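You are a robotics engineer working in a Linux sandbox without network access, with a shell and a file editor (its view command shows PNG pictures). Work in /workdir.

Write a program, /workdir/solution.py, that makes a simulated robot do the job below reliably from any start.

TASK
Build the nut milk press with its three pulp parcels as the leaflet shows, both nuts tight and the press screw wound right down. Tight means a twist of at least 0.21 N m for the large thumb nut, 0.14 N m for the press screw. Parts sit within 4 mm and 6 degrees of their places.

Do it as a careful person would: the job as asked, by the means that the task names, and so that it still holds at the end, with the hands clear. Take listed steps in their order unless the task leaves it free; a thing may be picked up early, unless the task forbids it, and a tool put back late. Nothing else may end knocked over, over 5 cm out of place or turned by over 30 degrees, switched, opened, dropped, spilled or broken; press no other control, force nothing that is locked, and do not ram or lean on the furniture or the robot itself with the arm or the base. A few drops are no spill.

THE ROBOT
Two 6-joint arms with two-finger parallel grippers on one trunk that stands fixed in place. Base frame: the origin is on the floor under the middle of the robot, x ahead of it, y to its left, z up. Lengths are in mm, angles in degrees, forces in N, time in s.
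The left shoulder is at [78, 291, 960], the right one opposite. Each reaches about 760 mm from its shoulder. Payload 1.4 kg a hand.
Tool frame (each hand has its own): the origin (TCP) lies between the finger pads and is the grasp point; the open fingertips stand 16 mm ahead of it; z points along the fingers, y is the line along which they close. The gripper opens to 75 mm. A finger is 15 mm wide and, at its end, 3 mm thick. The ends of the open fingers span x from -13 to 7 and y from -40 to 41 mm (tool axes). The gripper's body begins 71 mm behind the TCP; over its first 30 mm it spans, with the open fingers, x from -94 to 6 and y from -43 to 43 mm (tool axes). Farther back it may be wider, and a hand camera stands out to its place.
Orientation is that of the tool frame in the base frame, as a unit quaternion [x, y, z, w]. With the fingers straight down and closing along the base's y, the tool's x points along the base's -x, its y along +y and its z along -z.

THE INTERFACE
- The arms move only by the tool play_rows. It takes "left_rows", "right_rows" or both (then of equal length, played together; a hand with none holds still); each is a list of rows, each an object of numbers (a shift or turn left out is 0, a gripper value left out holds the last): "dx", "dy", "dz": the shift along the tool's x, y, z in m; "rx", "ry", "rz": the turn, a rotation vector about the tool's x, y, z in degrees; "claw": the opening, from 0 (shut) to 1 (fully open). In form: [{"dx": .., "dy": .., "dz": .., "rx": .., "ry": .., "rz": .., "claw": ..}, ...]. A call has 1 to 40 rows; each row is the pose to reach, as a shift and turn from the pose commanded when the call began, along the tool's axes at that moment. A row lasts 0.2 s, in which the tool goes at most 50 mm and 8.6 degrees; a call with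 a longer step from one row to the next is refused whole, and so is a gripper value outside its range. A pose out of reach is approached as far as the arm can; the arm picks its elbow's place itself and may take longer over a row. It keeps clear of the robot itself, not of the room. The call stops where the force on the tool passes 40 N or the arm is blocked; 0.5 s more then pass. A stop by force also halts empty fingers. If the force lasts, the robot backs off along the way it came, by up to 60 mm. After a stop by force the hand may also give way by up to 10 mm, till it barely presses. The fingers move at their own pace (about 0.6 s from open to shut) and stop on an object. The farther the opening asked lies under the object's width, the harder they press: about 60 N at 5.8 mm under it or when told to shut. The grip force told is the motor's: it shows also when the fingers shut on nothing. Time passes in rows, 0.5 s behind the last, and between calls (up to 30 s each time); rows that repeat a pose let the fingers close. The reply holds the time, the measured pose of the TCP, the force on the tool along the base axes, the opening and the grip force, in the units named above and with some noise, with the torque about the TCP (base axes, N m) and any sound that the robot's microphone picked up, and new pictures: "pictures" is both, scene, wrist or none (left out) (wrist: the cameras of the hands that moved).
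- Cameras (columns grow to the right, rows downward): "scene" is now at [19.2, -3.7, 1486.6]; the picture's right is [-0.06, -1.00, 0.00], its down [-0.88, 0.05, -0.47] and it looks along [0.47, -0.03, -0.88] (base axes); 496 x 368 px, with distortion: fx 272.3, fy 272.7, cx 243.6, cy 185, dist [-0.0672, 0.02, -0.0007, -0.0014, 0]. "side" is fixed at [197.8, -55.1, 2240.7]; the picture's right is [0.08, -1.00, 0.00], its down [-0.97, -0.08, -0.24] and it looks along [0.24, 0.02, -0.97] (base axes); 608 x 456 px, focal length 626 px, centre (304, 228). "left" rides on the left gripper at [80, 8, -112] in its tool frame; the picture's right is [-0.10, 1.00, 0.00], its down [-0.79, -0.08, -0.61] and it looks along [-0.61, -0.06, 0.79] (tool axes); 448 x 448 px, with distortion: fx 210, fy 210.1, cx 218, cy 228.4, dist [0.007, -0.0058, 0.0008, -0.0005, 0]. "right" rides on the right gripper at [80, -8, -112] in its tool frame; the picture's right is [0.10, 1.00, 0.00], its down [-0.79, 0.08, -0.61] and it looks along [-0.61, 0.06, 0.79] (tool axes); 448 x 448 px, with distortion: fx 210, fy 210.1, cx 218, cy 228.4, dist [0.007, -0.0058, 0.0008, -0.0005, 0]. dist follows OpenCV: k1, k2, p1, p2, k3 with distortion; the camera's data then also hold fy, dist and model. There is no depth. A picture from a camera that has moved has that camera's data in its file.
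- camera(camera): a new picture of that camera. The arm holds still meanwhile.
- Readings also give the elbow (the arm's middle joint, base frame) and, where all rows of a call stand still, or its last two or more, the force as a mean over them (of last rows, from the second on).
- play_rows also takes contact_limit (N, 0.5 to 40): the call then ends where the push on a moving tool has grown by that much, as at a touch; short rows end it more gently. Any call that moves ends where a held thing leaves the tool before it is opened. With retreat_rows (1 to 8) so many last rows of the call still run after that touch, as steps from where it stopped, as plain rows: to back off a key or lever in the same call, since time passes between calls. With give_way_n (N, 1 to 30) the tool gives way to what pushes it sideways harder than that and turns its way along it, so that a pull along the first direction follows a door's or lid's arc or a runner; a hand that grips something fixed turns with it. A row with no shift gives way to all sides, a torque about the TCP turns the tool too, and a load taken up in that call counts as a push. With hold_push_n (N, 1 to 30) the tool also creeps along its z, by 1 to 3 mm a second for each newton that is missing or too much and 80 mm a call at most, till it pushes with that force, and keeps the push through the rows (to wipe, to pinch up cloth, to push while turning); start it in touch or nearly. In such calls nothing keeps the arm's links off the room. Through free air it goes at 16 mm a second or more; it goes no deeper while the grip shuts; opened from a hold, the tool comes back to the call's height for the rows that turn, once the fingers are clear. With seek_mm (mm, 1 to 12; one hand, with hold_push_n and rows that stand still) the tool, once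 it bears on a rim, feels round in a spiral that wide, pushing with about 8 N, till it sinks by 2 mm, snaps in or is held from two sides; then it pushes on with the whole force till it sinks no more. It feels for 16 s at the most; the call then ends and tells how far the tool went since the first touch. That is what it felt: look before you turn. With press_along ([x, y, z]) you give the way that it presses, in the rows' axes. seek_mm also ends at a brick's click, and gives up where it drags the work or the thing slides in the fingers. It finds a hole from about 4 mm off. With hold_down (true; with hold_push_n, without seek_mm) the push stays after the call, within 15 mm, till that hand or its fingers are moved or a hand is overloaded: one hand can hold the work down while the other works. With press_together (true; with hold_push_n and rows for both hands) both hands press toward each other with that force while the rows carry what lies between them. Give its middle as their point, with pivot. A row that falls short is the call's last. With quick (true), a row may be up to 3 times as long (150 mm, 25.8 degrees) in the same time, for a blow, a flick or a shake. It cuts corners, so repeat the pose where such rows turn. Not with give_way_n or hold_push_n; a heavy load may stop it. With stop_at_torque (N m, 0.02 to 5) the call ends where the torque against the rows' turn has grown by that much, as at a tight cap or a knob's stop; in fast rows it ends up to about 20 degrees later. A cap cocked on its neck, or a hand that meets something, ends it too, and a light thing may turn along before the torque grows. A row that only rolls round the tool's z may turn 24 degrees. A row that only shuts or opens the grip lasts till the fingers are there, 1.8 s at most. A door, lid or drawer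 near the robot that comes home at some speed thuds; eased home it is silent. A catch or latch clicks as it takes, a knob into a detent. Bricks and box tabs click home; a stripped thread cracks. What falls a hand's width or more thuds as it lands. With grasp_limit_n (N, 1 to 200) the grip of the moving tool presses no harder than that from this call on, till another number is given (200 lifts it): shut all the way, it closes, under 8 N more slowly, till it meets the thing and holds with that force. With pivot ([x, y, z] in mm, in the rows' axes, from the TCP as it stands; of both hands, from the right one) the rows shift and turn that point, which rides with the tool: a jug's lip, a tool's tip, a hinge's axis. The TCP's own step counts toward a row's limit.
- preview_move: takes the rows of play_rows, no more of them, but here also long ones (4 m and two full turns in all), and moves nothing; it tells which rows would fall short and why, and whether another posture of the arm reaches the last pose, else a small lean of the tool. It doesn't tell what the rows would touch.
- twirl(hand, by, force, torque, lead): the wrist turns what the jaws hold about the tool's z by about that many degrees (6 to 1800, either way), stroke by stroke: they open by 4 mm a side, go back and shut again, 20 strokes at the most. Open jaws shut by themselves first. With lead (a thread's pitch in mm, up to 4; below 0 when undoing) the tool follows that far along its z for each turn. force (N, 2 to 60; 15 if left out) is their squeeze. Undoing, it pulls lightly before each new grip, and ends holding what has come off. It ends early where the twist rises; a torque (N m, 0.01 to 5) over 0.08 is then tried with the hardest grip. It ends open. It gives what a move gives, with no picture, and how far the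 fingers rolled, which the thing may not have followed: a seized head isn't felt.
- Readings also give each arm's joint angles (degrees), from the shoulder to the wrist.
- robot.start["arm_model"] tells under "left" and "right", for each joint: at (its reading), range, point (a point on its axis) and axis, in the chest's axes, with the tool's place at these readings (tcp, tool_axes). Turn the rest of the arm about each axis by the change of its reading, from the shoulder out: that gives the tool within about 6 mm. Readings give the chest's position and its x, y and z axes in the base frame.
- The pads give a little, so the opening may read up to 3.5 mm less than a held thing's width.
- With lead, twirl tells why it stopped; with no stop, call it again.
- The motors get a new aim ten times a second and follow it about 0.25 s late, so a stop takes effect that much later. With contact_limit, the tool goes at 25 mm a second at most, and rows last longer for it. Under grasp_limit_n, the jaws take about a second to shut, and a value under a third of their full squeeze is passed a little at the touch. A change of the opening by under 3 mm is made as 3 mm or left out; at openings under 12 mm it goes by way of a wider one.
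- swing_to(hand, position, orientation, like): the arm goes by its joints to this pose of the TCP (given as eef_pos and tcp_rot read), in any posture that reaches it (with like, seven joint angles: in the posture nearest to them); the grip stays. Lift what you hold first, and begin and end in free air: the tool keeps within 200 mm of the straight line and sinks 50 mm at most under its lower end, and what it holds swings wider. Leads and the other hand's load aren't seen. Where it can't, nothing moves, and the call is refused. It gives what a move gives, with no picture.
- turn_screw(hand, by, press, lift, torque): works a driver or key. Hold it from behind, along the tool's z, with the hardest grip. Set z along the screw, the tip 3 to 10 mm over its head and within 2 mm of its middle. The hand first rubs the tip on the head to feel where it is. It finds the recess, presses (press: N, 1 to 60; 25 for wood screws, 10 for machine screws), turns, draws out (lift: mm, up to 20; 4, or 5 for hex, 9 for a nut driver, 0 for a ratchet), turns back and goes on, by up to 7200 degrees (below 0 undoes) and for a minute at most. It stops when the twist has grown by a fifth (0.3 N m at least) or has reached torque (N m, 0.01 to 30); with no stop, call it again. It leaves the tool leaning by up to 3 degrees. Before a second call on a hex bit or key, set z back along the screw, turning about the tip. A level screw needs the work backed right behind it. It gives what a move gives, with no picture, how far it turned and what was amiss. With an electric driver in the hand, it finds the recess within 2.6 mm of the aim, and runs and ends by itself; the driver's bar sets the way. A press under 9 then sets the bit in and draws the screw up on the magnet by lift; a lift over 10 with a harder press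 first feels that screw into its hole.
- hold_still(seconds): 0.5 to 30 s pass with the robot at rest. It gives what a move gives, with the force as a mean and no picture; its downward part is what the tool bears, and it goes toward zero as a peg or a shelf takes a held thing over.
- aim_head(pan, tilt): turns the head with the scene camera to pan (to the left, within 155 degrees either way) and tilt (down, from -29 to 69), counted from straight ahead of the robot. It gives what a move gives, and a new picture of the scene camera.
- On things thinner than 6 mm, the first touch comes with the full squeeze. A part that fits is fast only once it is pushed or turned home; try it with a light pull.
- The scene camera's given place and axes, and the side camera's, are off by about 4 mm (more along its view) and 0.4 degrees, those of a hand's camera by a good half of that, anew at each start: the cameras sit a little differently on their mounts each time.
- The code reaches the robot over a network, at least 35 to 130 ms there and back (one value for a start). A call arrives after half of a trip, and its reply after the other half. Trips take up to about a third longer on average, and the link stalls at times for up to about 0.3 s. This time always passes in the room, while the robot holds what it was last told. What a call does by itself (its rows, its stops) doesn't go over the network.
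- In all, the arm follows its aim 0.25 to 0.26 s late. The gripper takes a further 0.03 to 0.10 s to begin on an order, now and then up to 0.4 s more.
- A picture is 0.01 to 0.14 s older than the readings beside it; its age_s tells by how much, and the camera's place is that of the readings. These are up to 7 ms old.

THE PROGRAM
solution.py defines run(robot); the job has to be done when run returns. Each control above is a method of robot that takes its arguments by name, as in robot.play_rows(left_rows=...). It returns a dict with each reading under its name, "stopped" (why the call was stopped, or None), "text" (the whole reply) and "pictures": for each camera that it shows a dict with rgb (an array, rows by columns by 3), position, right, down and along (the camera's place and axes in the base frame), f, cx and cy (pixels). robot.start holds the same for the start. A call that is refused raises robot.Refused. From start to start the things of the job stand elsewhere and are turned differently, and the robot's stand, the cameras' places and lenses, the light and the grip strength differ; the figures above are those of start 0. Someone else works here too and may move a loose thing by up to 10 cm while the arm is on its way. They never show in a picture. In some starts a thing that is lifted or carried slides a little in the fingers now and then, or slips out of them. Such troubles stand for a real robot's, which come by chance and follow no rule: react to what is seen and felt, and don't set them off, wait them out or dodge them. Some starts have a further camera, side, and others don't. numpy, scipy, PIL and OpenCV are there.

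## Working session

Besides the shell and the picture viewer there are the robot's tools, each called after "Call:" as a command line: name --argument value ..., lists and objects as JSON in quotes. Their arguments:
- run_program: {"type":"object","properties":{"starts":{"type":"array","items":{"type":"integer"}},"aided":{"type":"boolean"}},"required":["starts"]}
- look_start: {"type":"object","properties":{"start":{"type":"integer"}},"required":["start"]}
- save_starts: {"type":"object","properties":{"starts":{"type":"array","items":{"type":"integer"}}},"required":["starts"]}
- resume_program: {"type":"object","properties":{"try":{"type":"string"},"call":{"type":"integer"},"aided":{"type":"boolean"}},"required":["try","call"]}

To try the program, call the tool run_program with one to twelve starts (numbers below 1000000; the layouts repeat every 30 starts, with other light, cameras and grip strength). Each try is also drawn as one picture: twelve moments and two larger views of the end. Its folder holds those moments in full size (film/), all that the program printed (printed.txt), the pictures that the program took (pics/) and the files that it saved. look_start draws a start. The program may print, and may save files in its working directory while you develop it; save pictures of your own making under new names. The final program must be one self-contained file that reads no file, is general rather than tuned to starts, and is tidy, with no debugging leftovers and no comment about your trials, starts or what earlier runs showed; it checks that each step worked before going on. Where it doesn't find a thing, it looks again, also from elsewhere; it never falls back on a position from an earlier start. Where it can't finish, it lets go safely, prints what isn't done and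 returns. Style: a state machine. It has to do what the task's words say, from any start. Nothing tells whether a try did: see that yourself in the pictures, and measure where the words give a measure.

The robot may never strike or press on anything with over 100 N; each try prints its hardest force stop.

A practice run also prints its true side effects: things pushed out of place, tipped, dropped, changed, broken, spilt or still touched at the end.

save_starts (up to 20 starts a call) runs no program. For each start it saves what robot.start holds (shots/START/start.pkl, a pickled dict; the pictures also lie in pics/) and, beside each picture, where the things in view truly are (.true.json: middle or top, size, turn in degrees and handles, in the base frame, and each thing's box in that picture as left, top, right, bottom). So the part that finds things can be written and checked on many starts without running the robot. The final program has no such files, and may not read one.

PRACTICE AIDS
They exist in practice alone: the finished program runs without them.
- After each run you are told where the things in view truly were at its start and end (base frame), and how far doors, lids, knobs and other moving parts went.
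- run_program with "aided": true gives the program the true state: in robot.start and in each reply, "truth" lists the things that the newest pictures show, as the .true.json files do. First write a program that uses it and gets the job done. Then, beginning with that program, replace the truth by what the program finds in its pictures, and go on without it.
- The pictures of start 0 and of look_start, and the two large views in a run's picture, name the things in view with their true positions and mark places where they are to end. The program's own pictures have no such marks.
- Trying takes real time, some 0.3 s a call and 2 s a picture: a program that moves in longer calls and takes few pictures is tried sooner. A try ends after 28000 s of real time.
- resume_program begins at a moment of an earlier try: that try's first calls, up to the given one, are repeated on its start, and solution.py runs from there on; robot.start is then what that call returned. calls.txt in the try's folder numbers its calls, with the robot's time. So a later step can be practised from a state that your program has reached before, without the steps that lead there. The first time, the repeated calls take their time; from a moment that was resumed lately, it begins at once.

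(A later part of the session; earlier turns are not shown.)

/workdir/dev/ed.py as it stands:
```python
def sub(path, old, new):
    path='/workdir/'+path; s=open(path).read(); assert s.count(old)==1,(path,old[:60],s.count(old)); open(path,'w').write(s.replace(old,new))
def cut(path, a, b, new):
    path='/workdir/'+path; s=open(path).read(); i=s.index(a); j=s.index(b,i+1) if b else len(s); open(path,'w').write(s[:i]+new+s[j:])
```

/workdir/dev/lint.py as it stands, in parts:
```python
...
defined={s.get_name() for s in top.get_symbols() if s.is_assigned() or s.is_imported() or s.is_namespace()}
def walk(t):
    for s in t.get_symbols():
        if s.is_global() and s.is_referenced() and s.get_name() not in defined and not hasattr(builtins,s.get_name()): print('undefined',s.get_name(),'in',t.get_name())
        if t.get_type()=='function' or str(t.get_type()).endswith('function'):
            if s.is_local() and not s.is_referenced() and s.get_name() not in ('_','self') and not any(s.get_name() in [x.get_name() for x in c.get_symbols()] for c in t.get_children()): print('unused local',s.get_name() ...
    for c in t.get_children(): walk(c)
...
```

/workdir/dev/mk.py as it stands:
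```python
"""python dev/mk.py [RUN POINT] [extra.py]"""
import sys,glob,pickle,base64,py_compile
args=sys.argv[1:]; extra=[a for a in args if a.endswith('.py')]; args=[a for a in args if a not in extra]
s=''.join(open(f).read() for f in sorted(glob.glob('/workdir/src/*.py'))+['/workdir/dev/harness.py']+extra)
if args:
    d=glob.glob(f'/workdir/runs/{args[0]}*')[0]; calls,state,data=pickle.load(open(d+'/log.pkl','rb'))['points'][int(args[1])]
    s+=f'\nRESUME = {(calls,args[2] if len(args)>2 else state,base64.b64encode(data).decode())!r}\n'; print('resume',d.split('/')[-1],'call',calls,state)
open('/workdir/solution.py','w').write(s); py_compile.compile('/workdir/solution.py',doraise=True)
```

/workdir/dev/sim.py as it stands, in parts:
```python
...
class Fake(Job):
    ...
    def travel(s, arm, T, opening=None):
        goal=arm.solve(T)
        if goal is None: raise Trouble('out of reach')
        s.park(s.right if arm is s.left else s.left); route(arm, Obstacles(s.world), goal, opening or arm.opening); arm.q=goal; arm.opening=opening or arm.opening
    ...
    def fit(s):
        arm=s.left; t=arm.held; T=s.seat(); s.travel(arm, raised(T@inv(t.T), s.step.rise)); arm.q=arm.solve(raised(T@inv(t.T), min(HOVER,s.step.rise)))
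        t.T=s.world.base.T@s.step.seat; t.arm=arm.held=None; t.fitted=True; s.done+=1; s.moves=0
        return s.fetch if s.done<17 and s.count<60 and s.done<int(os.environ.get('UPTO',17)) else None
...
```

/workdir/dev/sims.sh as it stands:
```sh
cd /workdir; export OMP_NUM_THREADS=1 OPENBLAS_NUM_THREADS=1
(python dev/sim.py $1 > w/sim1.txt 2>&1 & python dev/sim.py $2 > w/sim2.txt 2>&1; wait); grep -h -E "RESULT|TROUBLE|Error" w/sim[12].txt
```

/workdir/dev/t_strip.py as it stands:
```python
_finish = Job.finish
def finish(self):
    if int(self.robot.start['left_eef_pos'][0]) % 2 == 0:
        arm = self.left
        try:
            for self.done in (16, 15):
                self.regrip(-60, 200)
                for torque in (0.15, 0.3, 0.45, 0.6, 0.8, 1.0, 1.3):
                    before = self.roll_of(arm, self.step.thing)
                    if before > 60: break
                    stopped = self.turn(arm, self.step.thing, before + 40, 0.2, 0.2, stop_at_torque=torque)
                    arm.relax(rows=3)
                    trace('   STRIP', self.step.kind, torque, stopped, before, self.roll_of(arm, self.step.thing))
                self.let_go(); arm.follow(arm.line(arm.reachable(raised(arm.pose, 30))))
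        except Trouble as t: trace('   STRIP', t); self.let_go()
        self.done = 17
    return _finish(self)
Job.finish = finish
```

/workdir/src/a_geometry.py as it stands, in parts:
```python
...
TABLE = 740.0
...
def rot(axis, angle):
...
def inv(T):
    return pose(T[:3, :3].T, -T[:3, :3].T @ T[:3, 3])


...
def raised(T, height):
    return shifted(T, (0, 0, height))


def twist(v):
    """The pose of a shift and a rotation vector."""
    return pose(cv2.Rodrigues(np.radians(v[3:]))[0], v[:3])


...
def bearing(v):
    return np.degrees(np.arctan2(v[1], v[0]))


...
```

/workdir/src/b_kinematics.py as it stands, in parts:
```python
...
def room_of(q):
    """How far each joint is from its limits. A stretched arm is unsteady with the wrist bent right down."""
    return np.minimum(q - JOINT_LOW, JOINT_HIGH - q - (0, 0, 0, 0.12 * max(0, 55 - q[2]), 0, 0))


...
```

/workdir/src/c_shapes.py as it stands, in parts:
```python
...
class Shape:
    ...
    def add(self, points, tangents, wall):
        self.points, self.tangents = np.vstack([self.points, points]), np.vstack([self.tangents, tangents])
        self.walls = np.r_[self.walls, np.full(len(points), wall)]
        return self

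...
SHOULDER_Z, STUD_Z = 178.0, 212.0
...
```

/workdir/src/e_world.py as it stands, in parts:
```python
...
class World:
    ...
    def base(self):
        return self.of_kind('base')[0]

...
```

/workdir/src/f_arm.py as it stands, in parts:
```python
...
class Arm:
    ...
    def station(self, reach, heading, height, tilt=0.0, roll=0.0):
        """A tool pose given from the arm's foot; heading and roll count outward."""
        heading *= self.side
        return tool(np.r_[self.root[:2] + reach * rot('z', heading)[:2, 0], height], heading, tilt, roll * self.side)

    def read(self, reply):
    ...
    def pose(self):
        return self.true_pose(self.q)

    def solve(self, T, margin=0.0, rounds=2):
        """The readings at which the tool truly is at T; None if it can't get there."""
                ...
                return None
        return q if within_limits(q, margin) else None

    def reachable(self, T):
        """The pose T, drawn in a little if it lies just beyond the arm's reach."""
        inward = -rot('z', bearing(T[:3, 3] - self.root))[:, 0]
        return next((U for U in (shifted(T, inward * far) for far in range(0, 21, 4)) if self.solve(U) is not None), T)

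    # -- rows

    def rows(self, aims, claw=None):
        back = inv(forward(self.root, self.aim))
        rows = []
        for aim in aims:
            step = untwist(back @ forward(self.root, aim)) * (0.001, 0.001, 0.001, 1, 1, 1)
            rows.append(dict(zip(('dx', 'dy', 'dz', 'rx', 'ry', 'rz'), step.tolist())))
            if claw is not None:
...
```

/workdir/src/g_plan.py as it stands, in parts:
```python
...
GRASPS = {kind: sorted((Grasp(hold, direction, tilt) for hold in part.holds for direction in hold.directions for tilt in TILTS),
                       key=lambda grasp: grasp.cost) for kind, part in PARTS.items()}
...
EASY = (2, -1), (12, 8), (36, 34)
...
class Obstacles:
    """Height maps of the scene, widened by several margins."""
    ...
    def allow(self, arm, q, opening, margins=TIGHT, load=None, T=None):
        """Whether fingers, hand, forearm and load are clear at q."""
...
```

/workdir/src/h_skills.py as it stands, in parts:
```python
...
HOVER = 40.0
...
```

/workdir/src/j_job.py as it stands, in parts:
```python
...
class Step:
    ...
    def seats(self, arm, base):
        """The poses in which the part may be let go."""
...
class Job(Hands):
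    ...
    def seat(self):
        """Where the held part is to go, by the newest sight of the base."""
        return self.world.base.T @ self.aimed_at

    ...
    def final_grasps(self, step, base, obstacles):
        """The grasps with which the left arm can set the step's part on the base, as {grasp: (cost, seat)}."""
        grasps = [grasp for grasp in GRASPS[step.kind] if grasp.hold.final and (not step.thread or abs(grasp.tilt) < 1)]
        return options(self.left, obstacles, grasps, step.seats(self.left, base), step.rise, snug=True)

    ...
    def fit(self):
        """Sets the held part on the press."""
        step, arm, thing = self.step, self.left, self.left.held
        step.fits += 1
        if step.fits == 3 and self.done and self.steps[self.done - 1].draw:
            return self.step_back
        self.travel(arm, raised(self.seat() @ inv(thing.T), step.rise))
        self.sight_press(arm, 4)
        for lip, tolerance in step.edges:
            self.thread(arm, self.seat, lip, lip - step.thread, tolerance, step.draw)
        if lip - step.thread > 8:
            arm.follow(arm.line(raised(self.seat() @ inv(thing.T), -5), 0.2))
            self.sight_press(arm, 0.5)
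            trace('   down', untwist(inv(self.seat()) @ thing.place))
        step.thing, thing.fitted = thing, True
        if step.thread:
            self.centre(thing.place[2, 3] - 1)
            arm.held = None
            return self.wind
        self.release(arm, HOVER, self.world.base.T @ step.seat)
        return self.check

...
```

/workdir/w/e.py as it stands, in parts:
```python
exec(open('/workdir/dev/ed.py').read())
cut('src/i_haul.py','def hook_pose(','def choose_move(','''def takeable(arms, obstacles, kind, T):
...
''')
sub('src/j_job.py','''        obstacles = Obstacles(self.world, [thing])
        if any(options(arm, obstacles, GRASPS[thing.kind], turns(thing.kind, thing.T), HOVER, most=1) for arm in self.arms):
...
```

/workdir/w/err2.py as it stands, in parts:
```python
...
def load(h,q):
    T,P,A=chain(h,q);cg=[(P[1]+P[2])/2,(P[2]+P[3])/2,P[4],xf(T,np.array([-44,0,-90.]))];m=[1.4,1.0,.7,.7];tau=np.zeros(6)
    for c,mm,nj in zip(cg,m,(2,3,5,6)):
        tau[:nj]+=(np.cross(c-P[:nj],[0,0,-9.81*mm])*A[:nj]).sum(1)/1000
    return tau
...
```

```bash
cd /workdir && sed -i "s/if s.is_local() and not s.is_referenced() and s.get_name() not in ('_','self')/if s.is_local() and not s.is_referenced() and s.get_name() not in ('_','self','.0') and len(re.findall(r'\\\\b'+s.get_name()+r'\\\\b',BODY.get(t.get_lineno(),'')))<2/; s/^def walk(t):/BODY={n.lineno:ast.unparse(n) for n in ast.walk(tree) if isinstance(n,ast.FunctionDef)}\ndef walk(t):/" dev/lint.py && cat src/b_kinematics.py src/i_haul.py; grep -E "=====|base|plan|TROUBLE" w/sim1.txt w/sim2.txt | cut -c1-160
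```

```text
# ------------------------------------------------------------------ arm kinematics

UPPER_ARM, FOREARM, WRIST_LINK = 264.0, np.array([245.0, 0.0, 60.0]), 74.0
SHOULDER = np.array([20.0, 0.0, 0.0])
WRIST_TO_TCP = np.array([44.0, 0.0, 166.3])
JOINT_LOW = np.array([-135.0, -85, 41, -86, -86, -116])       # the elbow is unsteady when it is straighter
JOINT_HIGH = np.array([135.0, 115, 172, 85.7, 86, 116])
STIFFNESS = np.radians([80.0, 80, 80, 10, 10, 10])            # N m per degree
FRICTION = np.array([0.35, 1.6, 1.0, 1.25, 1.15, 0.8])        # how far each joint trails its aim
SAG = np.array([0.0, -0.25, -0.3, 0.0, 0.0, 0.0])
PLAY = np.array([0.11, 0, 0, 0, 0.05, 0])                     # half the slack between a motor and its link
STILL = np.array([0.03, 0.03, 0.03, 0.05, 0.06, 0.12])        # steps too small to bother a joint with


def chain(root, q):
    """The tool pose, and a point on and the direction of each joint's axis."""
    R = rot('z', q[0])
    points, axes = [root, root + R @ SHOULDER], [R[:, 2]] + 3 * [R[:, 1]]
    R = R @ rot('y', q[1])
    points.append(points[-1] + UPPER_ARM * R[:, 2])
    R = R @ rot('y', q[2] - 90)
    points.append(points[-1] + R @ FOREARM)
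    R = R @ rot('y', q[3] - 90)
    points += 2 * [points[-1] - WRIST_LINK * R[:, 2]]
    axes.append(R[:, 0])
    R = R @ rot('x', q[4]) @ DOWN @ rot('z', q[5])
    axes.append(R[:, 2])
    return pose(R, points[-1] + R @ WRIST_TO_TCP), np.array(points), np.array(axes)


def forward(root, q):
    return chain(root, q)[0]


def jacobian(root, q):
    """Tool shift (m) and turn (rad) for one radian of each joint."""
    T, points, axes = chain(root, q)
    return np.vstack([np.cross(axes, T[:3, 3] - points).T / 1000, axes.T])


def inverse(root, T):
    """Joint angles of the elbow-up posture; None beyond the arm's length."""
    wrist = T[:3, 3] - T[:3, :3] @ WRIST_TO_TCP - root
    swing = bearing(wrist)
    R = rot('z', -swing) @ T[:3, :3]
    side = np.degrees(np.arcsin(np.clip(R[1, 2], -1, 1)))
    pitch = np.degrees(np.arctan2(-R[0, 2], -R[2, 2]))
    roll = bearing(((rot('y', pitch) @ rot('x', side) @ DOWN).T @ R)[:, 0])
    out = np.hypot(wrist[0], wrist[1]) - SHOULDER[0] + WRIST_LINK * np.sin(np.radians(pitch))
    up = wrist[2] + WRIST_LINK * np.cos(np.radians(pitch))
    lower = np.linalg.norm(FOREARM)
    cosine = (out ** 2 + up ** 2 - UPPER_ARM ** 2 - lower ** 2) / (2 * UPPER_ARM * lower)
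    if abs(cosine) > 1:
        return None
    bend = np.arccos(cosine)
    lift = np.degrees(np.arctan2(out, up) - np.arctan2(lower * np.sin(bend), UPPER_ARM + lower * cosine))
    elbow = np.degrees(bend + np.arctan2(FOREARM[2], FOREARM[0]))
    return np.array([swing, lift, elbow, pitch + 180 - lift - elbow, side, roll])


def room_of(q):
    """How far each joint is from its limits. A stretched arm is unsteady with the wrist bent right down."""
    return np.minimum(q - JOINT_LOW, JOINT_HIGH - q - (0, 0, 0, 0.12 * max(0, 55 - q[2]), 0, 0))


def within_limits(q, margin=0.0):
    return q is not None and room_of(q).min() >= margin


# ------------------------------------------------------------------ bringing the base and far parts within reach

# Here complex numbers stand for points on the table and for turns.
POSTS = np.array([-POST_X, POST_X]) + 1j * POST_Y
BASE_MIDDLE, BASE_GYRATION = 10j, 130.0


def planar(T):
    return complex(*T[:2, 3]), np.exp(1j * np.radians(yaw_of(T)))


def on_table(place, turn=1):
    return flat(place.real, place.imag, TABLE, np.angle(turn, deg=True))


def post_at(T, post):
    place, turn = planar(T)
    return place + turn * POSTS[post]


def slide(place, turn, pin, step, middle=BASE_MIDDLE, gyration=BASE_GYRATION):
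    """Where a thing gets to when its point pin is drawn by a short step."""
    lever = turn * (pin - middle)
    turned = turn * np.exp(1j * (np.conj(lever) * step).imag / (gyration ** 2 + np.abs(lever) ** 2))
    return place + step + (turn - turned) * pin, turned


def dragged(T, pin, shift, *drag):
    """The poses that a thing goes through while its point pin is drawn straight by shift."""
    n, state, poses = int(abs(shift) / 15) + 1, planar(T), []
    for _ in range(n):
        state = slide(*state, pin, shift / n, *drag)
        poses.append(on_table(*state))
    return poses


def cells(points):
    return tuple(index.T for index in Chart.cell(np.stack([points.real, points.imag], -1)))


class Sweep:
    """Tells, by one bit for each, which other things a sliding thing comes within a margin of."""

    def __init__(self, world, thing, margin):
        self.outline = thing.shape.outline
        self.things = [other for other in world.known if other is not thing and other not in world.press]
        self.bits = np.zeros(Chart.CELLS, np.int32)
        place, turn = planar(thing.T)
        for i, other in enumerate(self.things):
            room = distances(~covered([other.shape.footprint(other.T)]))
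            self.bits |= (room < np.clip(room[cells(place + turn * self.outline)].min() - 4, -1, margin)) << i

    def cells(self, places, turns):
        return cells(places[:, None] + turns[:, None] * self.outline)

    def hits(self, cells):
        return np.bitwise_or.reduce(self.bits[cells], axis=1)

    def each(self, hits):
        return (hits[:, None] >> np.arange(len(self.things))) & 1

    def touched(self, poses):
        """The things that are met at these poses, each with the number of the first such pose."""
        hits = self.each(self.hits(self.cells(*np.array([planar(T) for T in poses]).T)))
        return dict(sorted(((thing, hit.argmax()) for thing, hit in zip(self.things, hits.T) if hit.any()), key=lambda item: item[1]))


class Site:
    """Plans how the left arm draws the base by its posts to where it can work on it."""
    POST, STEP = (a.ravel() for a in np.meshgrid([0, 1], np.r_[40 * 1j ** (np.arange(12) / 3), 18 * 1j ** (np.arange(6) / 1.5)]))

    def __init__(self, world, arm):
        self.world, self.root = world, complex(*arm.root[:2])
        self.sweep, self.wide = Sweep(world, world.base, 12), Sweep(world, world.base, 26)
        self.blocked = ~world.table & (Chart.GRID[:, 0] > 500).reshape(Chart.CELLS)
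        kinds = np.array([thing.kind for thing in self.sweep.things])
        self.holder, self.delicate = kinds == 'holder', (kinds == 'holder') | (kinds == 'screw')
        self.reach = max(r for r in range(300, 400, 2) if r == 300 or arm.solve(arm.station(r, 10, TABLE + STUD_Z + 25)) is not None)
        self.prices = np.array([2.5 if thing.kind == 'screw' else 0.5 + thing.shape.size[0] / 300
                                + max(0, abs(planar(thing.T)[0] - self.root) - 500) / 100 for thing in self.sweep.things])

    def last_cost(self, place, turn):
        """What speaks against leaving the base so: above all, the hand has to stand upright over both posts."""
        posts = np.array([place + turn * post - self.root for post in POSTS])
        skew = wrap(np.angle(turn / posts.mean(0), deg=True) - 90, 180)
        far, near = np.maximum(np.abs(posts).max(0) - self.reach + 14, 0), np.maximum(310 - np.abs(posts.mean(0)), 0)
        overhang = self.world.near_edge - (place[:, None] + turn[:, None] * self.sweep.outline).real.min(1)
        return ((far / 12) ** 2 + (near / 15) ** 2 + (skew / 14) ** 4 + (np.angle(place - self.root, deg=True) / 25) ** 2
                + np.maximum(overhang - 20, 0) / 40 + (self.brink(place, turn) / 10) ** 2)

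    def brink(self, place, turn):
        return np.maximum(self.world.near_edge + 65 - (place + turn * BASE_MIDDLE).real, 0)

    def advance(self, nodes, numbers):
        """The nodes that follow by one step."""
        old = np.repeat(nodes, len(self.POST))
        new, step = old.copy(), np.tile(self.STEP, len(nodes))
        new['post'], new['parent'] = np.tile(self.POST, len(nodes)), np.repeat(numbers, len(self.POST))
        new['place'], new['turn'] = place, turn = slide(old['place'], old['turn'], POSTS[new['post']], step)
        post, outline = place + turn * POSTS[new['post']], self.sweep.cells(place, turn)
        new['hits'] |= self.sweep.hits(outline)
        hit, reach = self.sweep.each(new['hits'] & ~old['hits']), np.abs(post - self.root)
        new['cost'] += (np.abs(step) / 150 + 0.03 + (new['post'] != old['post']) + 1.5 * np.abs(turn - old['turn']) + hit @ self.prices
                        + 0.4 * self.wide.each(self.wide.hits(outline)) @ self.delicate + np.maximum(reach - 620, 0) / 40)
        return new[(hit @ self.holder == 0) & (reach > 325 + 3 * np.maximum(np.angle(post - self.root, deg=True) - 24, 0))
                   & (post.imag < self.world.wall - 130) & ~self.blocked[outline].any(1)
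                   & (self.brink(place, turn) < np.maximum(20, self.brink(old['place'], old['turn'])))
                   & ((turn / planar(self.world.base.T)[1]).real > 0.3)]

    def plan(self, post=-1):
        """A* over the base's poses; gives the steps, each as the post drawn and the pose reached."""
        nodes = np.array([(*planar(self.world.base.T), post, 0, 0, -1)],
                         [('place', complex), ('turn', complex), ('post', int), ('hits', int), ('cost', float), ('parent', int)])
        waiting, seen = np.array([0]), np.full((80, 120, 64, 2), np.inf)
        best, best_cost = 0, self.last_cost(nodes['place'], nodes['turn'])[0]
        while len(waiting):
            bound = nodes['cost'][waiting] + np.maximum(np.abs(nodes['place'][waiting] - self.root) - 330, 0) / 100
            if bound.min() + 0.3 > best_cost:
                break
            now, waiting = waiting[bound < bound.min() + 0.3], waiting[bound >= bound.min() + 0.3]
            new = self.advance(nodes[now], now)
            new = new[np.argsort(new['cost'])]
            keys = np.ravel_multi_index(np.int32([new['place'].real / 16, new['place'].imag / 16 + 60, np.angle(new['turn']) * 10 + 32,
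                                                  new['post']]), seen.shape, mode='clip')
            keys, first = np.unique(keys, return_index=True)
            better = new['cost'][first] < seen.flat[keys] - 0.3
            new = new[first[better]]
            seen.flat[keys[better]] = new['cost']
            total = new['cost'] + self.last_cost(new['place'], new['turn'])
            if len(new) and total.min() < best_cost:
                best, best_cost = len(nodes) + total.argmin(), total.min()
            nodes, waiting = np.concatenate([nodes, new]), np.r_[waiting, len(nodes) + np.arange(len(new))]
        if self.last_cost(nodes['place'][[best]], nodes['turn'][[best]]) > 20:
            raise Trouble('no way to bring the base within reach')
        steps = []
        while best:
            steps.insert(0, (nodes['post'][best], on_table(nodes['place'][best], nodes['turn'][best])))
            best = nodes['parent'][best]
        return steps

    def in_the_way(self, steps):
        return self.sweep.touched([T for _, T in steps])

    def clear_part(self, steps, tolerated):
        """The steps up to the first that meets a thing which isn't tolerated."""
        return steps and steps[:min([n for thing, n in self.in_the_way(steps).items() if thing not in tolerated], default=None)]


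def first_leg(steps):
    """The poses up to the first change of post."""
    return [T for _, T in takewhile(lambda step: step[0] == steps[0][0], steps)]


def post_grip(arm, point, height, tilt):
    return tool((point.real, point.imag, TABLE + height), bearing((point.real, point.imag) - arm.root[:2]), tilt)


def choose_post_grip(world, arm, post, poses):
    """The height and tilt at which the arm can hold the post through the most of these poses of the base."""
    scenes = [(post_at(T, post), Obstacles(world, world.press, [(world.base.shape, T)])) for T in [world.base.T] + poses]
    found = []
    for height in (85, 95, 110, 125):
        for tilt in range(45, 75, 5):
            postures = []
            for point, obstacles in scenes:
                q = arm.solve(post_grip(arm, point, height, tilt), 3)
                if q is None or not obstacles.allow(arm, q, 44, EASY):
                    break
                postures.append(q)
            if len(postures) > 1:
                found.append((max(map(strain, postures)) + height / 4 + abs(tilt - 58) / 5 - 20 * len(postures), height, tilt))
    if not found:
        raise Trouble('no grip on the post')
    return min(found)[1:]


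def takeable(arms, obstacles, kind, T):
    return any(options(arm, obstacles, GRASPS[kind], turns(kind, T), HOVER, most=1) for arm in arms)


def hook_points(shape, outward):
    """Where shut fingers can draw a part in: the point, how far their tips reach past it, and a cost."""
    found = [((-outward * inner + (0, 0, high)), min(4, inner / 3), 4) for _, _, inner, _, _, high in shape.tubes if inner and high < 20]
    if not shape.period:
        return found + [(outward * shape.size[0] / 2 + (0, 0, shape.size[2]), 6, 0)]
    (_, length), (_, width), (_, top) = shape.boxes[0]
    for x in np.linspace(-1, 1, 7) * (length - 14):
        found += [(np.array([x, np.sign(outward[1]) * y, top]), past, cost) for y, past, cost in ((width, 6, 0), (12 - width, 0, 30))]
    return found


def choose_hook(arm, obstacles, point, past):
    """A pose in which the side of the shut fingers lies on this point, their tips past it."""
    for tilt in range(30, 63, 2):
        for roll in (-90, 90, -60, 60):
            T = tool(point, bearing(point - arm.root), tilt, roll)
            T = T @ flat(3, (2.8 + past / 3) * np.sign(T[2, 1]), past - 14)
            q = arm.solve(T, 1)
            if q is not None and arm.solve(raised(T, 30)) is not None and obstacles.allow(arm, q, 0):
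                return T


def choose_drag(world, arms, thing):
    """How to draw a far part nearer: the arm, its pose, the shift, the part's poses on the way, and what they meet."""
    obstacles, sweep, found = Obstacles(world, [thing]), Sweep(world, thing, 6), []
    for arm in arms:
        outward = inv(thing.T)[:3, :3] @ rot('z', bearing(thing.T[:3, 3] - arm.root))[:, 0]
        for pin, past, price in hook_points(thing.shape, outward):
            point = apply(thing.T, pin)
            hook = choose_hook(arm, obstacles, point, past)
            for veer in (0, -20, 20, -40, 40) if hook is not None else ():
                for far in (50, 85, 120):
                    shift = rot('z', bearing(arm.root - point) + veer)[:, 0] * far
                    poses = [thing.T] + dragged(thing.T, complex(*pin[:2]), complex(*shift[:2]), 0, 0.3 * np.hypot(*thing.shape.size[:2]))
                    blocking, end = sweep.touched(poses), arm.solve(shifted(hook, shift))
                    if end is not None and obstacles.allow(arm, end, 0):
                        cost = price + (180 - tilt_of(hook)) / 4 + abs(veer) / 8 - far / 30 + 14 * len(blocking) + strain(arm.solve(hook)) / 4
                        found.append((cost, arm, hook, shift, poses, list(blocking)))
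    found = sorted(found, key=lambda each: each[0])[:30]
< truncated lines 291-308 >
...  if any(np.all(np.less(gap(places[i], T), (28, 20))) for T in tried):
                continue
            tried.append(places[i])
            ends = turns(kind, places[i])
            puts = options(arm, obstacles, picks, ends, HOVER, most=2)
            if puts:
                later = options(arms[0], obstacles, wanted, ends, HOVER, most=1)
                grasp = min(puts, key=lambda grasp: puts[grasp][0] + picks[grasp][0])
                cost = price[i] + (puts[grasp][0] + picks[grasp][0]) / 3 + sum(wanted[each][0] + later[each][0] for each in later) / 2
                found.append((cost + 60 * (not later), arm, grasp, picks[grasp][1], puts[grasp][1]))
                feasible += bool(later)
            if feasible >= 10 or len(tried) >= 250:
                break
    return min(found, key=lambda each: each[0]) if found else None
w/sim1.txt:===== 45 []
w/sim1.txt:   base [671.84 105.75] -92.89 376 [652.23 699.06]
w/sim1.txt:   plan 000000000111111 [392.15 326.3 ] -87.52 ['rack', 'board', 'rack', 'bar', 'sieve']
w/sim1.txt:   base [671.84 105.75] -92.89 376 [652.23 699.06]
w/sim1.txt:   plan 000000000111111 [392.15 326.3 ] -87.52 ['board', 'rack', 'bar', 'sieve']
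w/sim1.txt:   base [671.84 105.75] -92.89 376 [652.23 699.06]
w/sim1.txt:   plan 000000000111111 [392.15 326.3 ] -87.52 ['board', 'rack', 'sieve']
w/sim1.txt:   base [671.84 105.75] -92.89 376 [652.23 699.06]
w/sim1.txt:   plan 000000000111111 [392.15 326.3 ] -87.52 ['board', 'rack']
w/sim1.txt:   base [671.84 105.75] -92.89 376 [652.23 699.06]
w/sim1.txt:   plan 000000000111111 [392.15 326.3 ] -87.52 ['board', 'rack']
w/sim1.txt:   base [671.84 105.75] -92.89 376 [652.23 699.06]
w/sim1.txt:   plan 000000000111111 [392.15 326.3 ] -87.52 ['rack']
w/sim1.txt:   base [671.84 105.75] -92.89 376 [652.23 699.06]
w/sim1.txt:   plan 000000000111111 [392.15 326.3 ] -87.52 ['rack']
w/sim1.txt:   base [671.84 105.75] -92.89 376 [652.23 699.06]
w/sim1.txt:   plan 000000000111111 [392.15 326.3 ] -87.52 []
w/sim1.txt:   base [542.93 326.9 ] -53.74 376 [464.37 563.95]
w/sim1.txt:   plan 111110 [389.41 342.7 ] -82.31 []
w/sim1.txt:   base [395.55 358.76] -83.96 376 [386.99 375.21]
w/sim1.txt:   plan 0 [389.41 342.7 ] -82.31 []
w/sim1.txt:   base [389.41 342.7 ] -82.31 376 [372.55 373.45]
w/sim1.txt:   fetch cup best 0.02 plan 3.70
w/sim1.txt:   fetch sieve best 0.01 plan 0.09
w/sim1.txt:   fetch pan best 0.01 plan None
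w/sim1.txt:   fetch pan best 0.01 plan None
w/sim1.txt:   fetch pan best 0.01 plan 12.62
w/sim1.txt:   fetch short rack best 31.97 plan None
w/sim1.txt:   fetch short rack best 31.97 plan None
w/sim1.txt:   fetch short rack best 31.97 plan 34.15
w/sim1.txt:   fetch parcel best 15.46 plan 52.77
w/sim1.txt:   fetch parcel best 15.46 plan 17.10
w/sim1.txt:   fetch rack best 17.12 plan 19.10
w/sim1.txt:   fetch parcel best 11.86 plan None
w/sim1.txt:   fetch parcel best 11.86 plan 13.48
w/sim1.txt:   fetch rack best 7.03 plan None
w/sim1.txt:   fetch rack best 7.03 plan 10.13
w/sim1.txt:   fetch parcel best 7.01 plan None
w/sim1.txt:   fetch parcel best 7.01 plan 9.25
w/sim1.txt:   fetch board best 2.77 plan None
w/sim1.txt:   fetch board best 2.77 plan 11.90
w/sim1.txt:   fetch block best 0.01 plan 0.18
w/sim1.txt:   fetch bar best 2.77 plan 37.60
w/sim1.txt:   fetch bar best 2.77 plan 11.96
w/sim1.txt:   fetch collar best 2.29 plan 5.92
w/sim1.txt:   fetch collar best 2.29 plan None
w/sim1.txt:   fetch collar best 2.29 plan 2.47
w/sim1.txt:   fetch nut best 2.78 plan None
w/sim1.txt:   fetch nut best 2.78 plan 2.97
w/sim1.txt:   fetch nut best 2.78 plan None
w/sim1.txt:   fetch nut best 2.78 plan 2.97
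w/sim1.txt:TROUBLE no grasp for setting the screw in
w/sim1.txt:    finals, plan = self.choose_grasp(things)
w/sim1.txt:===== 48 []
w/sim1.txt:   base [561.24 147.08] -86.40 376 [525.91 589.92]
w/sim1.txt:   plan 000000000011 [335.56 474.18] -58.67 ['rack', 'rack', 'bar']
w/sim1.txt:   base [561.24 147.08] -86.40 376 [525.91 589.92]
w/sim1.txt:   plan 000000000011 [335.56 474.18] -58.67 ['rack', 'bar']
w/sim1.txt:   base [561.24 147.08] -86.40 376 [525.91 589.92]
w/sim1.txt:   plan 000000000011 [335.56 474.18] -58.67 ['bar']
w/sim1.txt:   base [561.24 147.08] -86.40 376 [525.91 589.92]
w/sim1.txt:   plan 000000000011 [335.56 474.18] -58.67 []
w/sim1.txt:   base [382.86 447.86] -53.97 376 [377.02 411.61]
w/sim1.txt:   plan 11 [339.12 469.68] -58.61 []
w/sim1.txt:   base [339.12 469.68] -58.61 376 [367.53 367.82]
w/sim1.txt:   fetch cup best 0.00 plan 0.10
w/sim1.txt:   fetch sieve best 0.00 plan None
w/sim1.txt:   fetch sieve best 0.00 plan 0.15
w/sim1.txt:   fetch pan best 0.00 plan 52.44
w/sim1.txt:   fetch pan best 0.00 plan 0.76
w/sim1.txt:   fetch short rack best 31.96 plan None
w/sim1.txt:   fetch short rack best 31.96 plan 35.22
w/sim1.txt:   fetch parcel best 15.45 plan 17.75
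w/sim1.txt:   fetch rack best 17.12 plan 18.01
w/sim1.txt:   fetch parcel best 11.87 plan 37.19
w/sim1.txt:   fetch parcel best 11.87 plan 11.92
w/sim1.txt:   fetch rack best 7.01 plan 16.46
w/sim1.txt:   fetch parcel best 7.01 plan None
w/sim1.txt:   fetch parcel best 7.01 plan 7.22
w/sim1.txt:   fetch board best 2.77 plan None
w/sim1.txt:   fetch board best 2.77 plan None
w/sim1.txt:   fetch board best 2.77 plan 4.94
w/sim1.txt:   fetch block best 0.00 plan 0.09
w/sim1.txt:   fetch bar best 2.77 plan None
w/sim1.txt:   fetch bar best 2.77 plan 3.99
w/sim1.txt:   fetch collar best 1.81 plan 1.98
w/sim1.txt:   fetch collar best 1.81 plan 16.46
w/sim1.txt:   fetch nut best 2.78 plan 5.64
w/sim1.txt:   fetch nut best 2.78 plan None
w/sim1.txt:   fetch nut best 2.78 plan 2.89
w/sim1.txt:TROUBLE no grasp for setting the screw in
w/sim1.txt:    finals, plan = self.choose_grasp(things)
w/sim1.txt:===== 33 []
w/sim1.txt:   base [579.27  41.7 ] -92.23 376 [574.48 649.86]
w/sim1.txt:   plan 11111111110000 [381.8  311.31] -88.26 ['rack', 'board', 'rack', 'bar', 'block']
w/sim1.txt:   base [579.27  41.7 ] -92.23 376 [574.48 649.86]
w/sim1.txt:   plan 11111111110000 [381.8  311.31] -88.26 ['rack', 'board', 'bar', 'block']
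w/sim1.txt:   base [579.27  41.7 ] -92.23 376 [574.48 649.86]
w/sim1.txt:   plan 11111111110000 [381.8  311.31] -88.26 ['board', 'bar', 'block']
w/sim1.txt:   base [579.27  41.7 ] -92.23 376 [574.48 649.86]
w/sim1.txt:   plan 11111111110000 [381.8  311.31] -88.26 ['board', 'block']
w/sim1.txt:   base [579.27  41.7 ] -92.23 376 [574.48 649.86]
w/sim1.txt:   plan 11111111110000 [381.8  311.31] -88.26 ['board']
w/sim1.txt:   base [579.27  41.7 ] -92.23 376 [574.48 649.86]
w/sim1.txt:   plan 11111111110000 [381.8  311.31] -88.26 ['board']
w/sim1.txt:   base [579.27  41.7 ] -92.23 376 [574.48 649.86]
w/sim1.txt:   plan 11111111110000 [381.8  311.31] -88.26 []
w/sim1.txt:   base [477.95 349.07] -111.45 376 [496.56 411.77]
w/sim1.txt:   plan 0000 [381.8  311.31] -88.26 []
w/sim1.txt:   base [381.8  311.31] -88.26 376 [363.6  362.79]
w/sim1.txt:   fetch cup best 0.01 plan 0.13
w/sim1.txt:   fetch sieve best 0.01 plan 12.51
w/sim1.txt:   fetch pan best 0.01 plan None
w/sim1.txt:   fetch pan best 0.01 plan 5.03
w/sim1.txt:   fetch short rack best 31.94 plan None
w/sim1.txt:   fetch short rack best 31.94 plan 33.00
w/sim1.txt:   fetch parcel best 15.45 plan 78.93
w/sim1.txt:   fetch parcel best 15.45 plan 16.68
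w/sim1.txt:   fetch rack best 17.12 plan 19.09
w/sim1.txt:   fetch parcel best 11.86 plan None
w/sim1.txt:   fetch parcel best 11.86 plan 13.07
w/sim1.txt:   fetch rack best 7.01 plan 14.19
w/sim1.txt:   fetch parcel best 7.00 plan None
w/sim1.txt:   fetch parcel best 7.00 plan 8.71
w/sim1.txt:   fetch board best 2.76 plan 31.33
w/sim1.txt:   fetch board best 2.76 plan 3.62
w/sim1.txt:   fetch block best 0.01 plan 3.29
w/sim1.txt:   fetch bar best 2.76 plan 4.14
w/sim1.txt:   fetch collar best 1.72 plan None
w/sim1.txt:   fetch collar best 1.72 plan 1.74
w/sim1.txt:   fetch collar best 1.69 plan None
w/sim1.txt:   fetch collar best 1.69 plan None
w/sim1.txt:   fetch collar best 1.69 plan 1.71
w/sim1.txt:   fetch nut best 2.78 plan None
w/sim1.txt:   fetch nut best 2.78 plan 2.91
w/sim1.txt:   fetch nut best 2.78 plan None
w/sim1.txt:   fetch nut best 2.78 plan 2.91
w/sim1.txt:   fetch screw best 2.77 plan 3.57
w/sim2.txt:===== 50 []
w/sim2.txt:   base [527.98  95.92] -87.53 376 [503.06 583.11]
w/sim2.txt:   plan 0000001111 [367.8  348.64] -76.14 ['block', 'rack', 'rack', 'bar']
w/sim2.txt:   base [527.98  95.92] -87.53 376 [503.06 583.11]
w/sim2.txt:   plan 0000001111 [367.8  348.64] -76.14 ['block', 'rack', 'bar']
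w/sim2.txt:   base [527.98  95.92] -87.53 376 [503.06 583.11]
w/sim2.txt:   plan 0000001111 [367.8  348.64] -76.14 ['rack', 'bar']
w/sim2.txt:   base [527.98  95.92] -87.53 376 [503.06 583.11]
w/sim2.txt:   plan 0000001111 [367.8  348.64] -76.14 ['bar']
w/sim2.txt:   base [527.98  95.92] -87.53 376 [503.06 583.11]
w/sim2.txt:   plan 0000001111 [367.8  348.64] -76.14 []
w/sim2.txt:   base [457.95 238.25] -69.46 376 [392.06 479.94]
w/sim2.txt:   plan 1111 [367.8  348.64] -76.14 []
w/sim2.txt:   base [367.8  348.64] -76.14 376 [345.75 360.31]
w/sim2.txt:   fetch cup best 0.25 plan 2.73
w/sim2.txt:   fetch sieve best 0.17 plan 1.32
w/sim2.txt:   fetch pan best 0.20 plan None
w/sim2.txt:   fetch pan best 0.20 plan 11.59
w/sim2.txt:   fetch short rack best 32.20 plan None
w/sim2.txt:   fetch short rack best 32.20 plan None
w/sim2.txt:   fetch short rack best 32.20 plan 35.16
w/sim2.txt:   fetch parcel best 12.02 plan 39.50
w/sim2.txt:   fetch parcel best 12.02 plan 13.51
w/sim2.txt:   fetch rack best 17.27 plan 18.69
w/sim2.txt:   fetch parcel best 11.71 plan None
w/sim2.txt:   fetch parcel best 11.71 plan 12.78
w/sim2.txt:   fetch rack best 6.86 plan 9.83
w/sim2.txt:   fetch parcel best 6.85 plan None
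w/sim2.txt:   fetch parcel best 6.85 plan 8.36
w/sim2.txt:   fetch board best 2.62 plan 33.33
w/sim2.txt:   fetch board best 2.62 plan 2.93
w/sim2.txt:   fetch block best 0.13 plan 0.30
w/sim2.txt:   fetch bar best 2.62 plan 3.52
w/sim2.txt:   fetch collar best 0.84 plan 8.06
w/sim2.txt:   fetch collar best 1.60 plan None
w/sim2.txt:   fetch collar best 1.60 plan 1.72
w/sim2.txt:   fetch nut best 2.77 plan None
w/sim2.txt:   fetch nut best 2.77 plan 2.91
w/sim2.txt:   fetch nut best 2.78 plan None
w/sim2.txt:   fetch nut best 2.78 plan 2.79
w/sim2.txt:   fetch screw best 2.76 plan 3.40
w/sim2.txt:===== 55 []
w/sim2.txt:   base [564.91 205.75] -89.42 376 [531.93 567.02]
w/sim2.txt:   plan 0000000001111 [357.97 421.74] -69.16 ['rack', 'rack', 'bar', 'block', 'collar']
w/sim2.txt:   base [564.91 205.75] -89.42 376 [531.93 567.02]
w/sim2.txt:   plan 0000000001111 [357.97 421.74] -69.16 ['rack', 'bar', 'block', 'collar']
w/sim2.txt:   base [564.91 205.75] -89.42 376 [531.93 567.02]
w/sim2.txt:   plan 0000000001111 [357.97 421.74] -69.16 ['bar', 'block', 'collar']
w/sim2.txt:   base [564.91 205.75] -89.42 376 [531.93 567.02]
w/sim2.txt:   plan 0000000001111 [357.97 421.74] -69.16 ['block', 'collar']
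w/sim2.txt:   base [564.91 205.75] -89.42 376 [531.93 567.02]
w/sim2.txt:   plan 0000000001111 [357.97 421.74] -69.16 ['block']
w/sim2.txt:   base [564.91 205.75] -89.42 376 [531.93 567.02]
w/sim2.txt:   plan 0000000001111 [357.97 421.74] -69.16 []
w/sim2.txt:   base [446.18 430.51] -48.35 376 [408.05 477.74]
w/sim2.txt:   plan 1111 [361.94 421.4 ] -67.97 []
w/sim2.txt:   base [361.94 421.4 ] -67.97 376 [366.3  366.69]
w/sim2.txt:   fetch cup best 0.01 plan 0.21
w/sim2.txt:   fetch sieve best 0.00 plan 58.63
w/sim2.txt:   fetch sieve best 0.00 plan 0.10
w/sim2.txt:   fetch pan best 0.01 plan 51.67
w/sim2.txt:   fetch pan best 0.01 plan 2.05
w/sim2.txt:   fetch short rack best 31.96 plan None
w/sim2.txt:   fetch short rack best 31.96 plan None
w/sim2.txt:   fetch short rack best 31.96 plan 34.51
w/sim2.txt:   fetch parcel best 15.45 plan 16.48
w/sim2.txt:   fetch rack best 20.46 plan 25.41
w/sim2.txt:   fetch parcel best 11.86 plan 24.43
w/sim2.txt:   fetch rack best 7.01 plan 19.77
w/sim2.txt:   fetch parcel best 7.01 plan 85.90
w/sim2.txt:   fetch parcel best 7.01 plan 8.88
w/sim2.txt:   fetch board best 2.77 plan None
w/sim2.txt:   fetch board best 2.77 plan None
w/sim2.txt:   fetch board best 2.77 plan 5.25
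w/sim2.txt:   fetch block best 0.00 plan 0.07
w/sim2.txt:   fetch bar best 2.77 plan 44.80
w/sim2.txt:   fetch bar best 2.77 plan 5.00
w/sim2.txt:   fetch collar best 1.81 plan 1.82
w/sim2.txt:   fetch collar best 1.81 plan 2.68
w/sim2.txt:   fetch nut best 2.78 plan 2.84
w/sim2.txt:   fetch nut best 2.78 plan None
w/sim2.txt:   fetch nut best 2.78 plan 2.92
w/sim2.txt:TROUBLE no grasp for setting the screw in
w/sim2.txt:    finals, plan = self.choose_grasp(things)
w/sim2.txt:===== 57 []
w/sim2.txt:   base [553.95 152.13] 91.31 376 [528.64 466.6 ]
w/sim2.txt:   plan 0011111110 [425.62 383.05] 103.55 ['rack', 'bar', 'rack', 'block']
w/sim2.txt:   base [553.95 152.13] 91.31 376 [528.64 466.6 ]
w/sim2.txt:   plan 0011111110 [425.62 383.05] 103.55 ['bar', 'rack', 'block']
w/sim2.txt:   base [553.95 152.13] 91.31 376 [528.64 466.6 ]
w/sim2.txt:   plan 0011111110 [425.62 383.05] 103.55 ['bar', 'block']
w/sim2.txt:   base [553.95 152.13] 91.31 376 [528.64 466.6 ]
w/sim2.txt:   plan 0011111110 [425.62 383.05] 103.55 ['block']
w/sim2.txt:   base [553.95 152.13] 91.31 376 [528.64 466.6 ]
w/sim2.txt:   plan 0011111110 [425.62 383.05] 103.55 []
w/sim2.txt:   base [575.11 204.09] 95.87 376 [534.15 477.35]
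w/sim2.txt:   plan 111111110 [425.25 389.68] 104.95 []
w/sim2.txt:   base [450.69 388.92] 113.23 376 [403.39 366.91]
w/sim2.txt:   plan 0 [425.25 389.68] 104.95 []
w/sim2.txt:   base [425.25 389.68] 104.95 376 [363.4  359.32]
w/sim2.txt:   fetch cup best 0.04 plan None
w/sim2.txt:   fetch cup best 0.04 plan 0.73
w/sim2.txt:   fetch sieve best 0.05 plan 0.11
w/sim2.txt:   fetch pan best 0.04 plan None
w/sim2.txt:   fetch pan best 0.04 plan 9.87
w/sim2.txt:   fetch short rack best 32.02 plan None
w/sim2.txt:   fetch short rack best 32.02 plan None
w/sim2.txt:   fetch short rack best 32.02 plan 35.05
w/sim2.txt:   fetch parcel best 15.47 plan 44.74
w/sim2.txt:   fetch parcel best 15.47 plan 15.49
w/sim2.txt:   fetch rack best 17.08 plan 18.90
w/sim2.txt:   fetch parcel best 11.82 plan None
w/sim2.txt:   fetch parcel best 11.82 plan 13.31
w/sim2.txt:   fetch rack best 6.97 plan 16.73
w/sim2.txt:   fetch parcel best 6.97 plan None
w/sim2.txt:   fetch parcel best 6.97 plan 9.04
w/sim2.txt:   fetch board best 2.73 plan None
w/sim2.txt:   fetch board best 2.73 plan None
w/sim2.txt:   fetch board best 2.73 plan 3.99
w/sim2.txt:   fetch block best 0.04 plan 0.14
w/sim2.txt:   fetch bar best 2.73 plan None
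w/sim2.txt:   fetch bar best 2.73 plan 3.91
w/sim2.txt:   fetch collar best 1.70 plan 1.86
w/sim2.txt:   fetch collar best 1.55 plan None
w/sim2.txt:   fetch collar best 1.55 plan 1.65
w/sim2.txt:   fetch nut best 2.78 plan 5.56
w/sim2.txt:   fetch nut best 2.78 plan 25.99
w/sim2.txt:   fetch nut best 2.78 plan 2.91
w/sim2.txt:   fetch screw best 2.77 plan 3.45
```

```bash
cd /workdir && cat > dev/x.py <<'EOF'
exec(open('/workdir/dev/sim.py').read().split("if __name__")[0])
st=45
class R: start=pickle.load(open(f'/workdir/shots/{st%30}/start.pkl','rb')); Refused=KeyError
J=Fake(R); arm=J.left
print(STUD_Z,SHOULDER_Z)
for h in (200,210,220,230,240,250,260,270):
    print(h,[max([r for r in range(250,460,2) if arm.solve(arm.station(r,10,TABLE+h,0,roll),m) is not None] or [0]) for roll in (0,45,90) for m in (0,1.5)])
_,J.world.table,J.world.leaflet,J.world.near_edge,J.world.wall=pickle.load(open(f'/workdir/w/world_{st}.pkl','rb'))
for k,T,f in pickle.load(open(f'/workdir/w/fail_{st}.pkl','rb')): J.world.add(k,T,1)
step=J.steps[16]; T=step.seats(arm,J.world.base.T)[0]; g=GRASPS['screw'][0]
print(step.rise,(T@g.T)[:3,3])
for h in (0,14,20,30,step.rise):
    q=arm.solve(raised(T@g.T,h),-5); print(h,q,room_of(q), Obstacles(J.world).allow(arm,q,53,EASY),Obstacles(J.world).allow(arm,q,53))
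EOF
python dev/x.py; grep -n "screw\|nut" src/c_shapes.py
```

```text
212.0 178.0
200 [416, 412, 428, 422, 458, 454]
210 [406, 402, 418, 414, 448, 444]
220 [396, 390, 408, 402, 438, 432]
230 [386, 378, 398, 390, 428, 420]
240 [372, 362, 384, 374, 414, 404]
250 [356, 344, 368, 356, 398, 386]
260 [336, 322, 348, 334, 378, 364]
270 [312, 292, 324, 304, 354, 332]
36.5 [417.36 344.96 968.5 ]
0 [ 14.14  20.03  83.55  76.41  -0.   -83.27] [120.86  94.97  42.55   9.29  86.    32.73] True True
14 [ 14.14  20.13  80.23  79.63  -0.   -83.27] [120.86  94.87  39.23   6.07  86.    32.73] True True
20 [ 14.14  20.24  78.73  81.04  -0.   -83.27] [120.86  94.76  37.73   4.66  86.    32.73] True True
30 [ 14.14  20.49  76.1   83.41  -0.   -83.27] [120.86  94.51  35.1    2.29  86.    32.73] True True
36.5 [ 14.14  20.71  74.3   84.99   0.   -83.27] [120.86  94.29  33.3    0.71  86.    32.73] True True
165:    screw = Shape(60, skin=2.7).tube(0, 0, 0, 4.8, 0, 40, top=False)
166:    screw.tubes.append((0, 0, 0, 24, 37.5, 55))
168:        screw.loop([(22.7 + 1.3 * np.cos(6 * a)) * np.array([np.cos(a), np.sin(a)]) for a in np.arange(48) * np.pi / 24], z, 53 - z)
170:        'base': base, 'pan': pan, 'rack': rack, 'short rack': short, 'board': board, 'bar': bar, 'screw': screw,
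176:        'nut': Shape(0).tube(0, 0, 4.2, 14.5, 5.8, 15).tube(0, 0, 0, 7, 0, 5.8, foot=False, top=False),
```

```bash
cd /workdir && cat > dev/x.py <<'EOF'
exec(open('/workdir/dev/ed.py').read())
cut('src/f_arm.py','    def reachable(self, T):','    # -- rows','''    def reachable(self, T):
        """The pose T; if that lies just beyond the arm's reach, it is leant outward and drawn in a little."""
        outward, across = rot('z', bearing(T[:3, 3] - self.root))[:, :2].T
        poses = (pose(twist(np.r_[0, 0, 0, -across * min(slack, 4)])[:3, :3] @ T[:3, :3], T[:3, 3] - outward * max(slack - 4, 0))
                 for slack in (0, 1, 2, 3, 4, 8, 12, 16, 20))
        return next((U for U in poses if self.solve(U) is not None), T)

''')
sub('src/j_job.py',"step.seats(self.left, base), step.rise, snug=True)","step.seats(self.left, base), step.rise - step.thread, snug=True)")
sub('src/j_job.py',"self.travel(arm, raised(self.seat() @ inv(thing.T), step.rise))","self.travel(arm, arm.reachable(raised(self.seat() @ inv(thing.T), step.rise)))")
sub('dev/sim.py',"s.travel(arm, raised(T@inv(t.T), s.step.rise)); arm.q=arm.solve(raised(T@inv(t.T), min(HOVER,s.step.rise)))","s.travel(arm, arm.reachable(raised(T@inv(t.T), s.step.rise))); arm.q=arm.solve(arm.reachable(raised(T@inv(t.T), min(HOVER,s.step.rise))))")
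EOF
cat dev/ed.py; python dev/x.py; grep -n -A9 "def reachable" src/f_arm.py; bash dev/sims.sh "45" "48 55"
```

```text
def sub(path, old, new):
    path='/workdir/'+path; s=open(path).read(); assert s.count(old)==1,(path,old[:60],s.count(old)); open(path,'w').write(s.replace(old,new))
def cut(path, a, b, new):
    path='/workdir/'+path; s=open(path).read(); i=s.index(a); j=s.index(b,i+1) if b else len(s); open(path,'w').write(s[:i]+new+s[j:])
95:    def reachable(self, T):
96-        """The pose T; if that lies just beyond the arm's reach, it is leant outward and drawn in a little."""
97-        outward, across = rot('z', bearing(T[:3, 3] - self.root))[:, :2].T
98-        poses = (pose(twist(np.r_[0, 0, 0, -across * min(slack, 4)])[:3, :3] @ T[:3, :3], T[:3, 3] - outward * max(slack - 4, 0))
99-                 for slack in (0, 1, 2, 3, 4, 8, 12, 16, 20))
100-        return next((U for U in poses if self.solve(U) is not None), T)
101-
102-    # -- rows
103-
104-    def rows(self, aims, claw=None):
RESULT 45 done 17 actions 40 time 62
RESULT 48 done 17 actions 31 time 45
RESULT 55 done 17 actions 33 time 49
```

```bash
cd /workdir && sed -i 's/% 2 == 0/% 3 == 0/' dev/t_strip.py && python dev/mk.py dev/t_strip.py
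```

```text
(no output)
```

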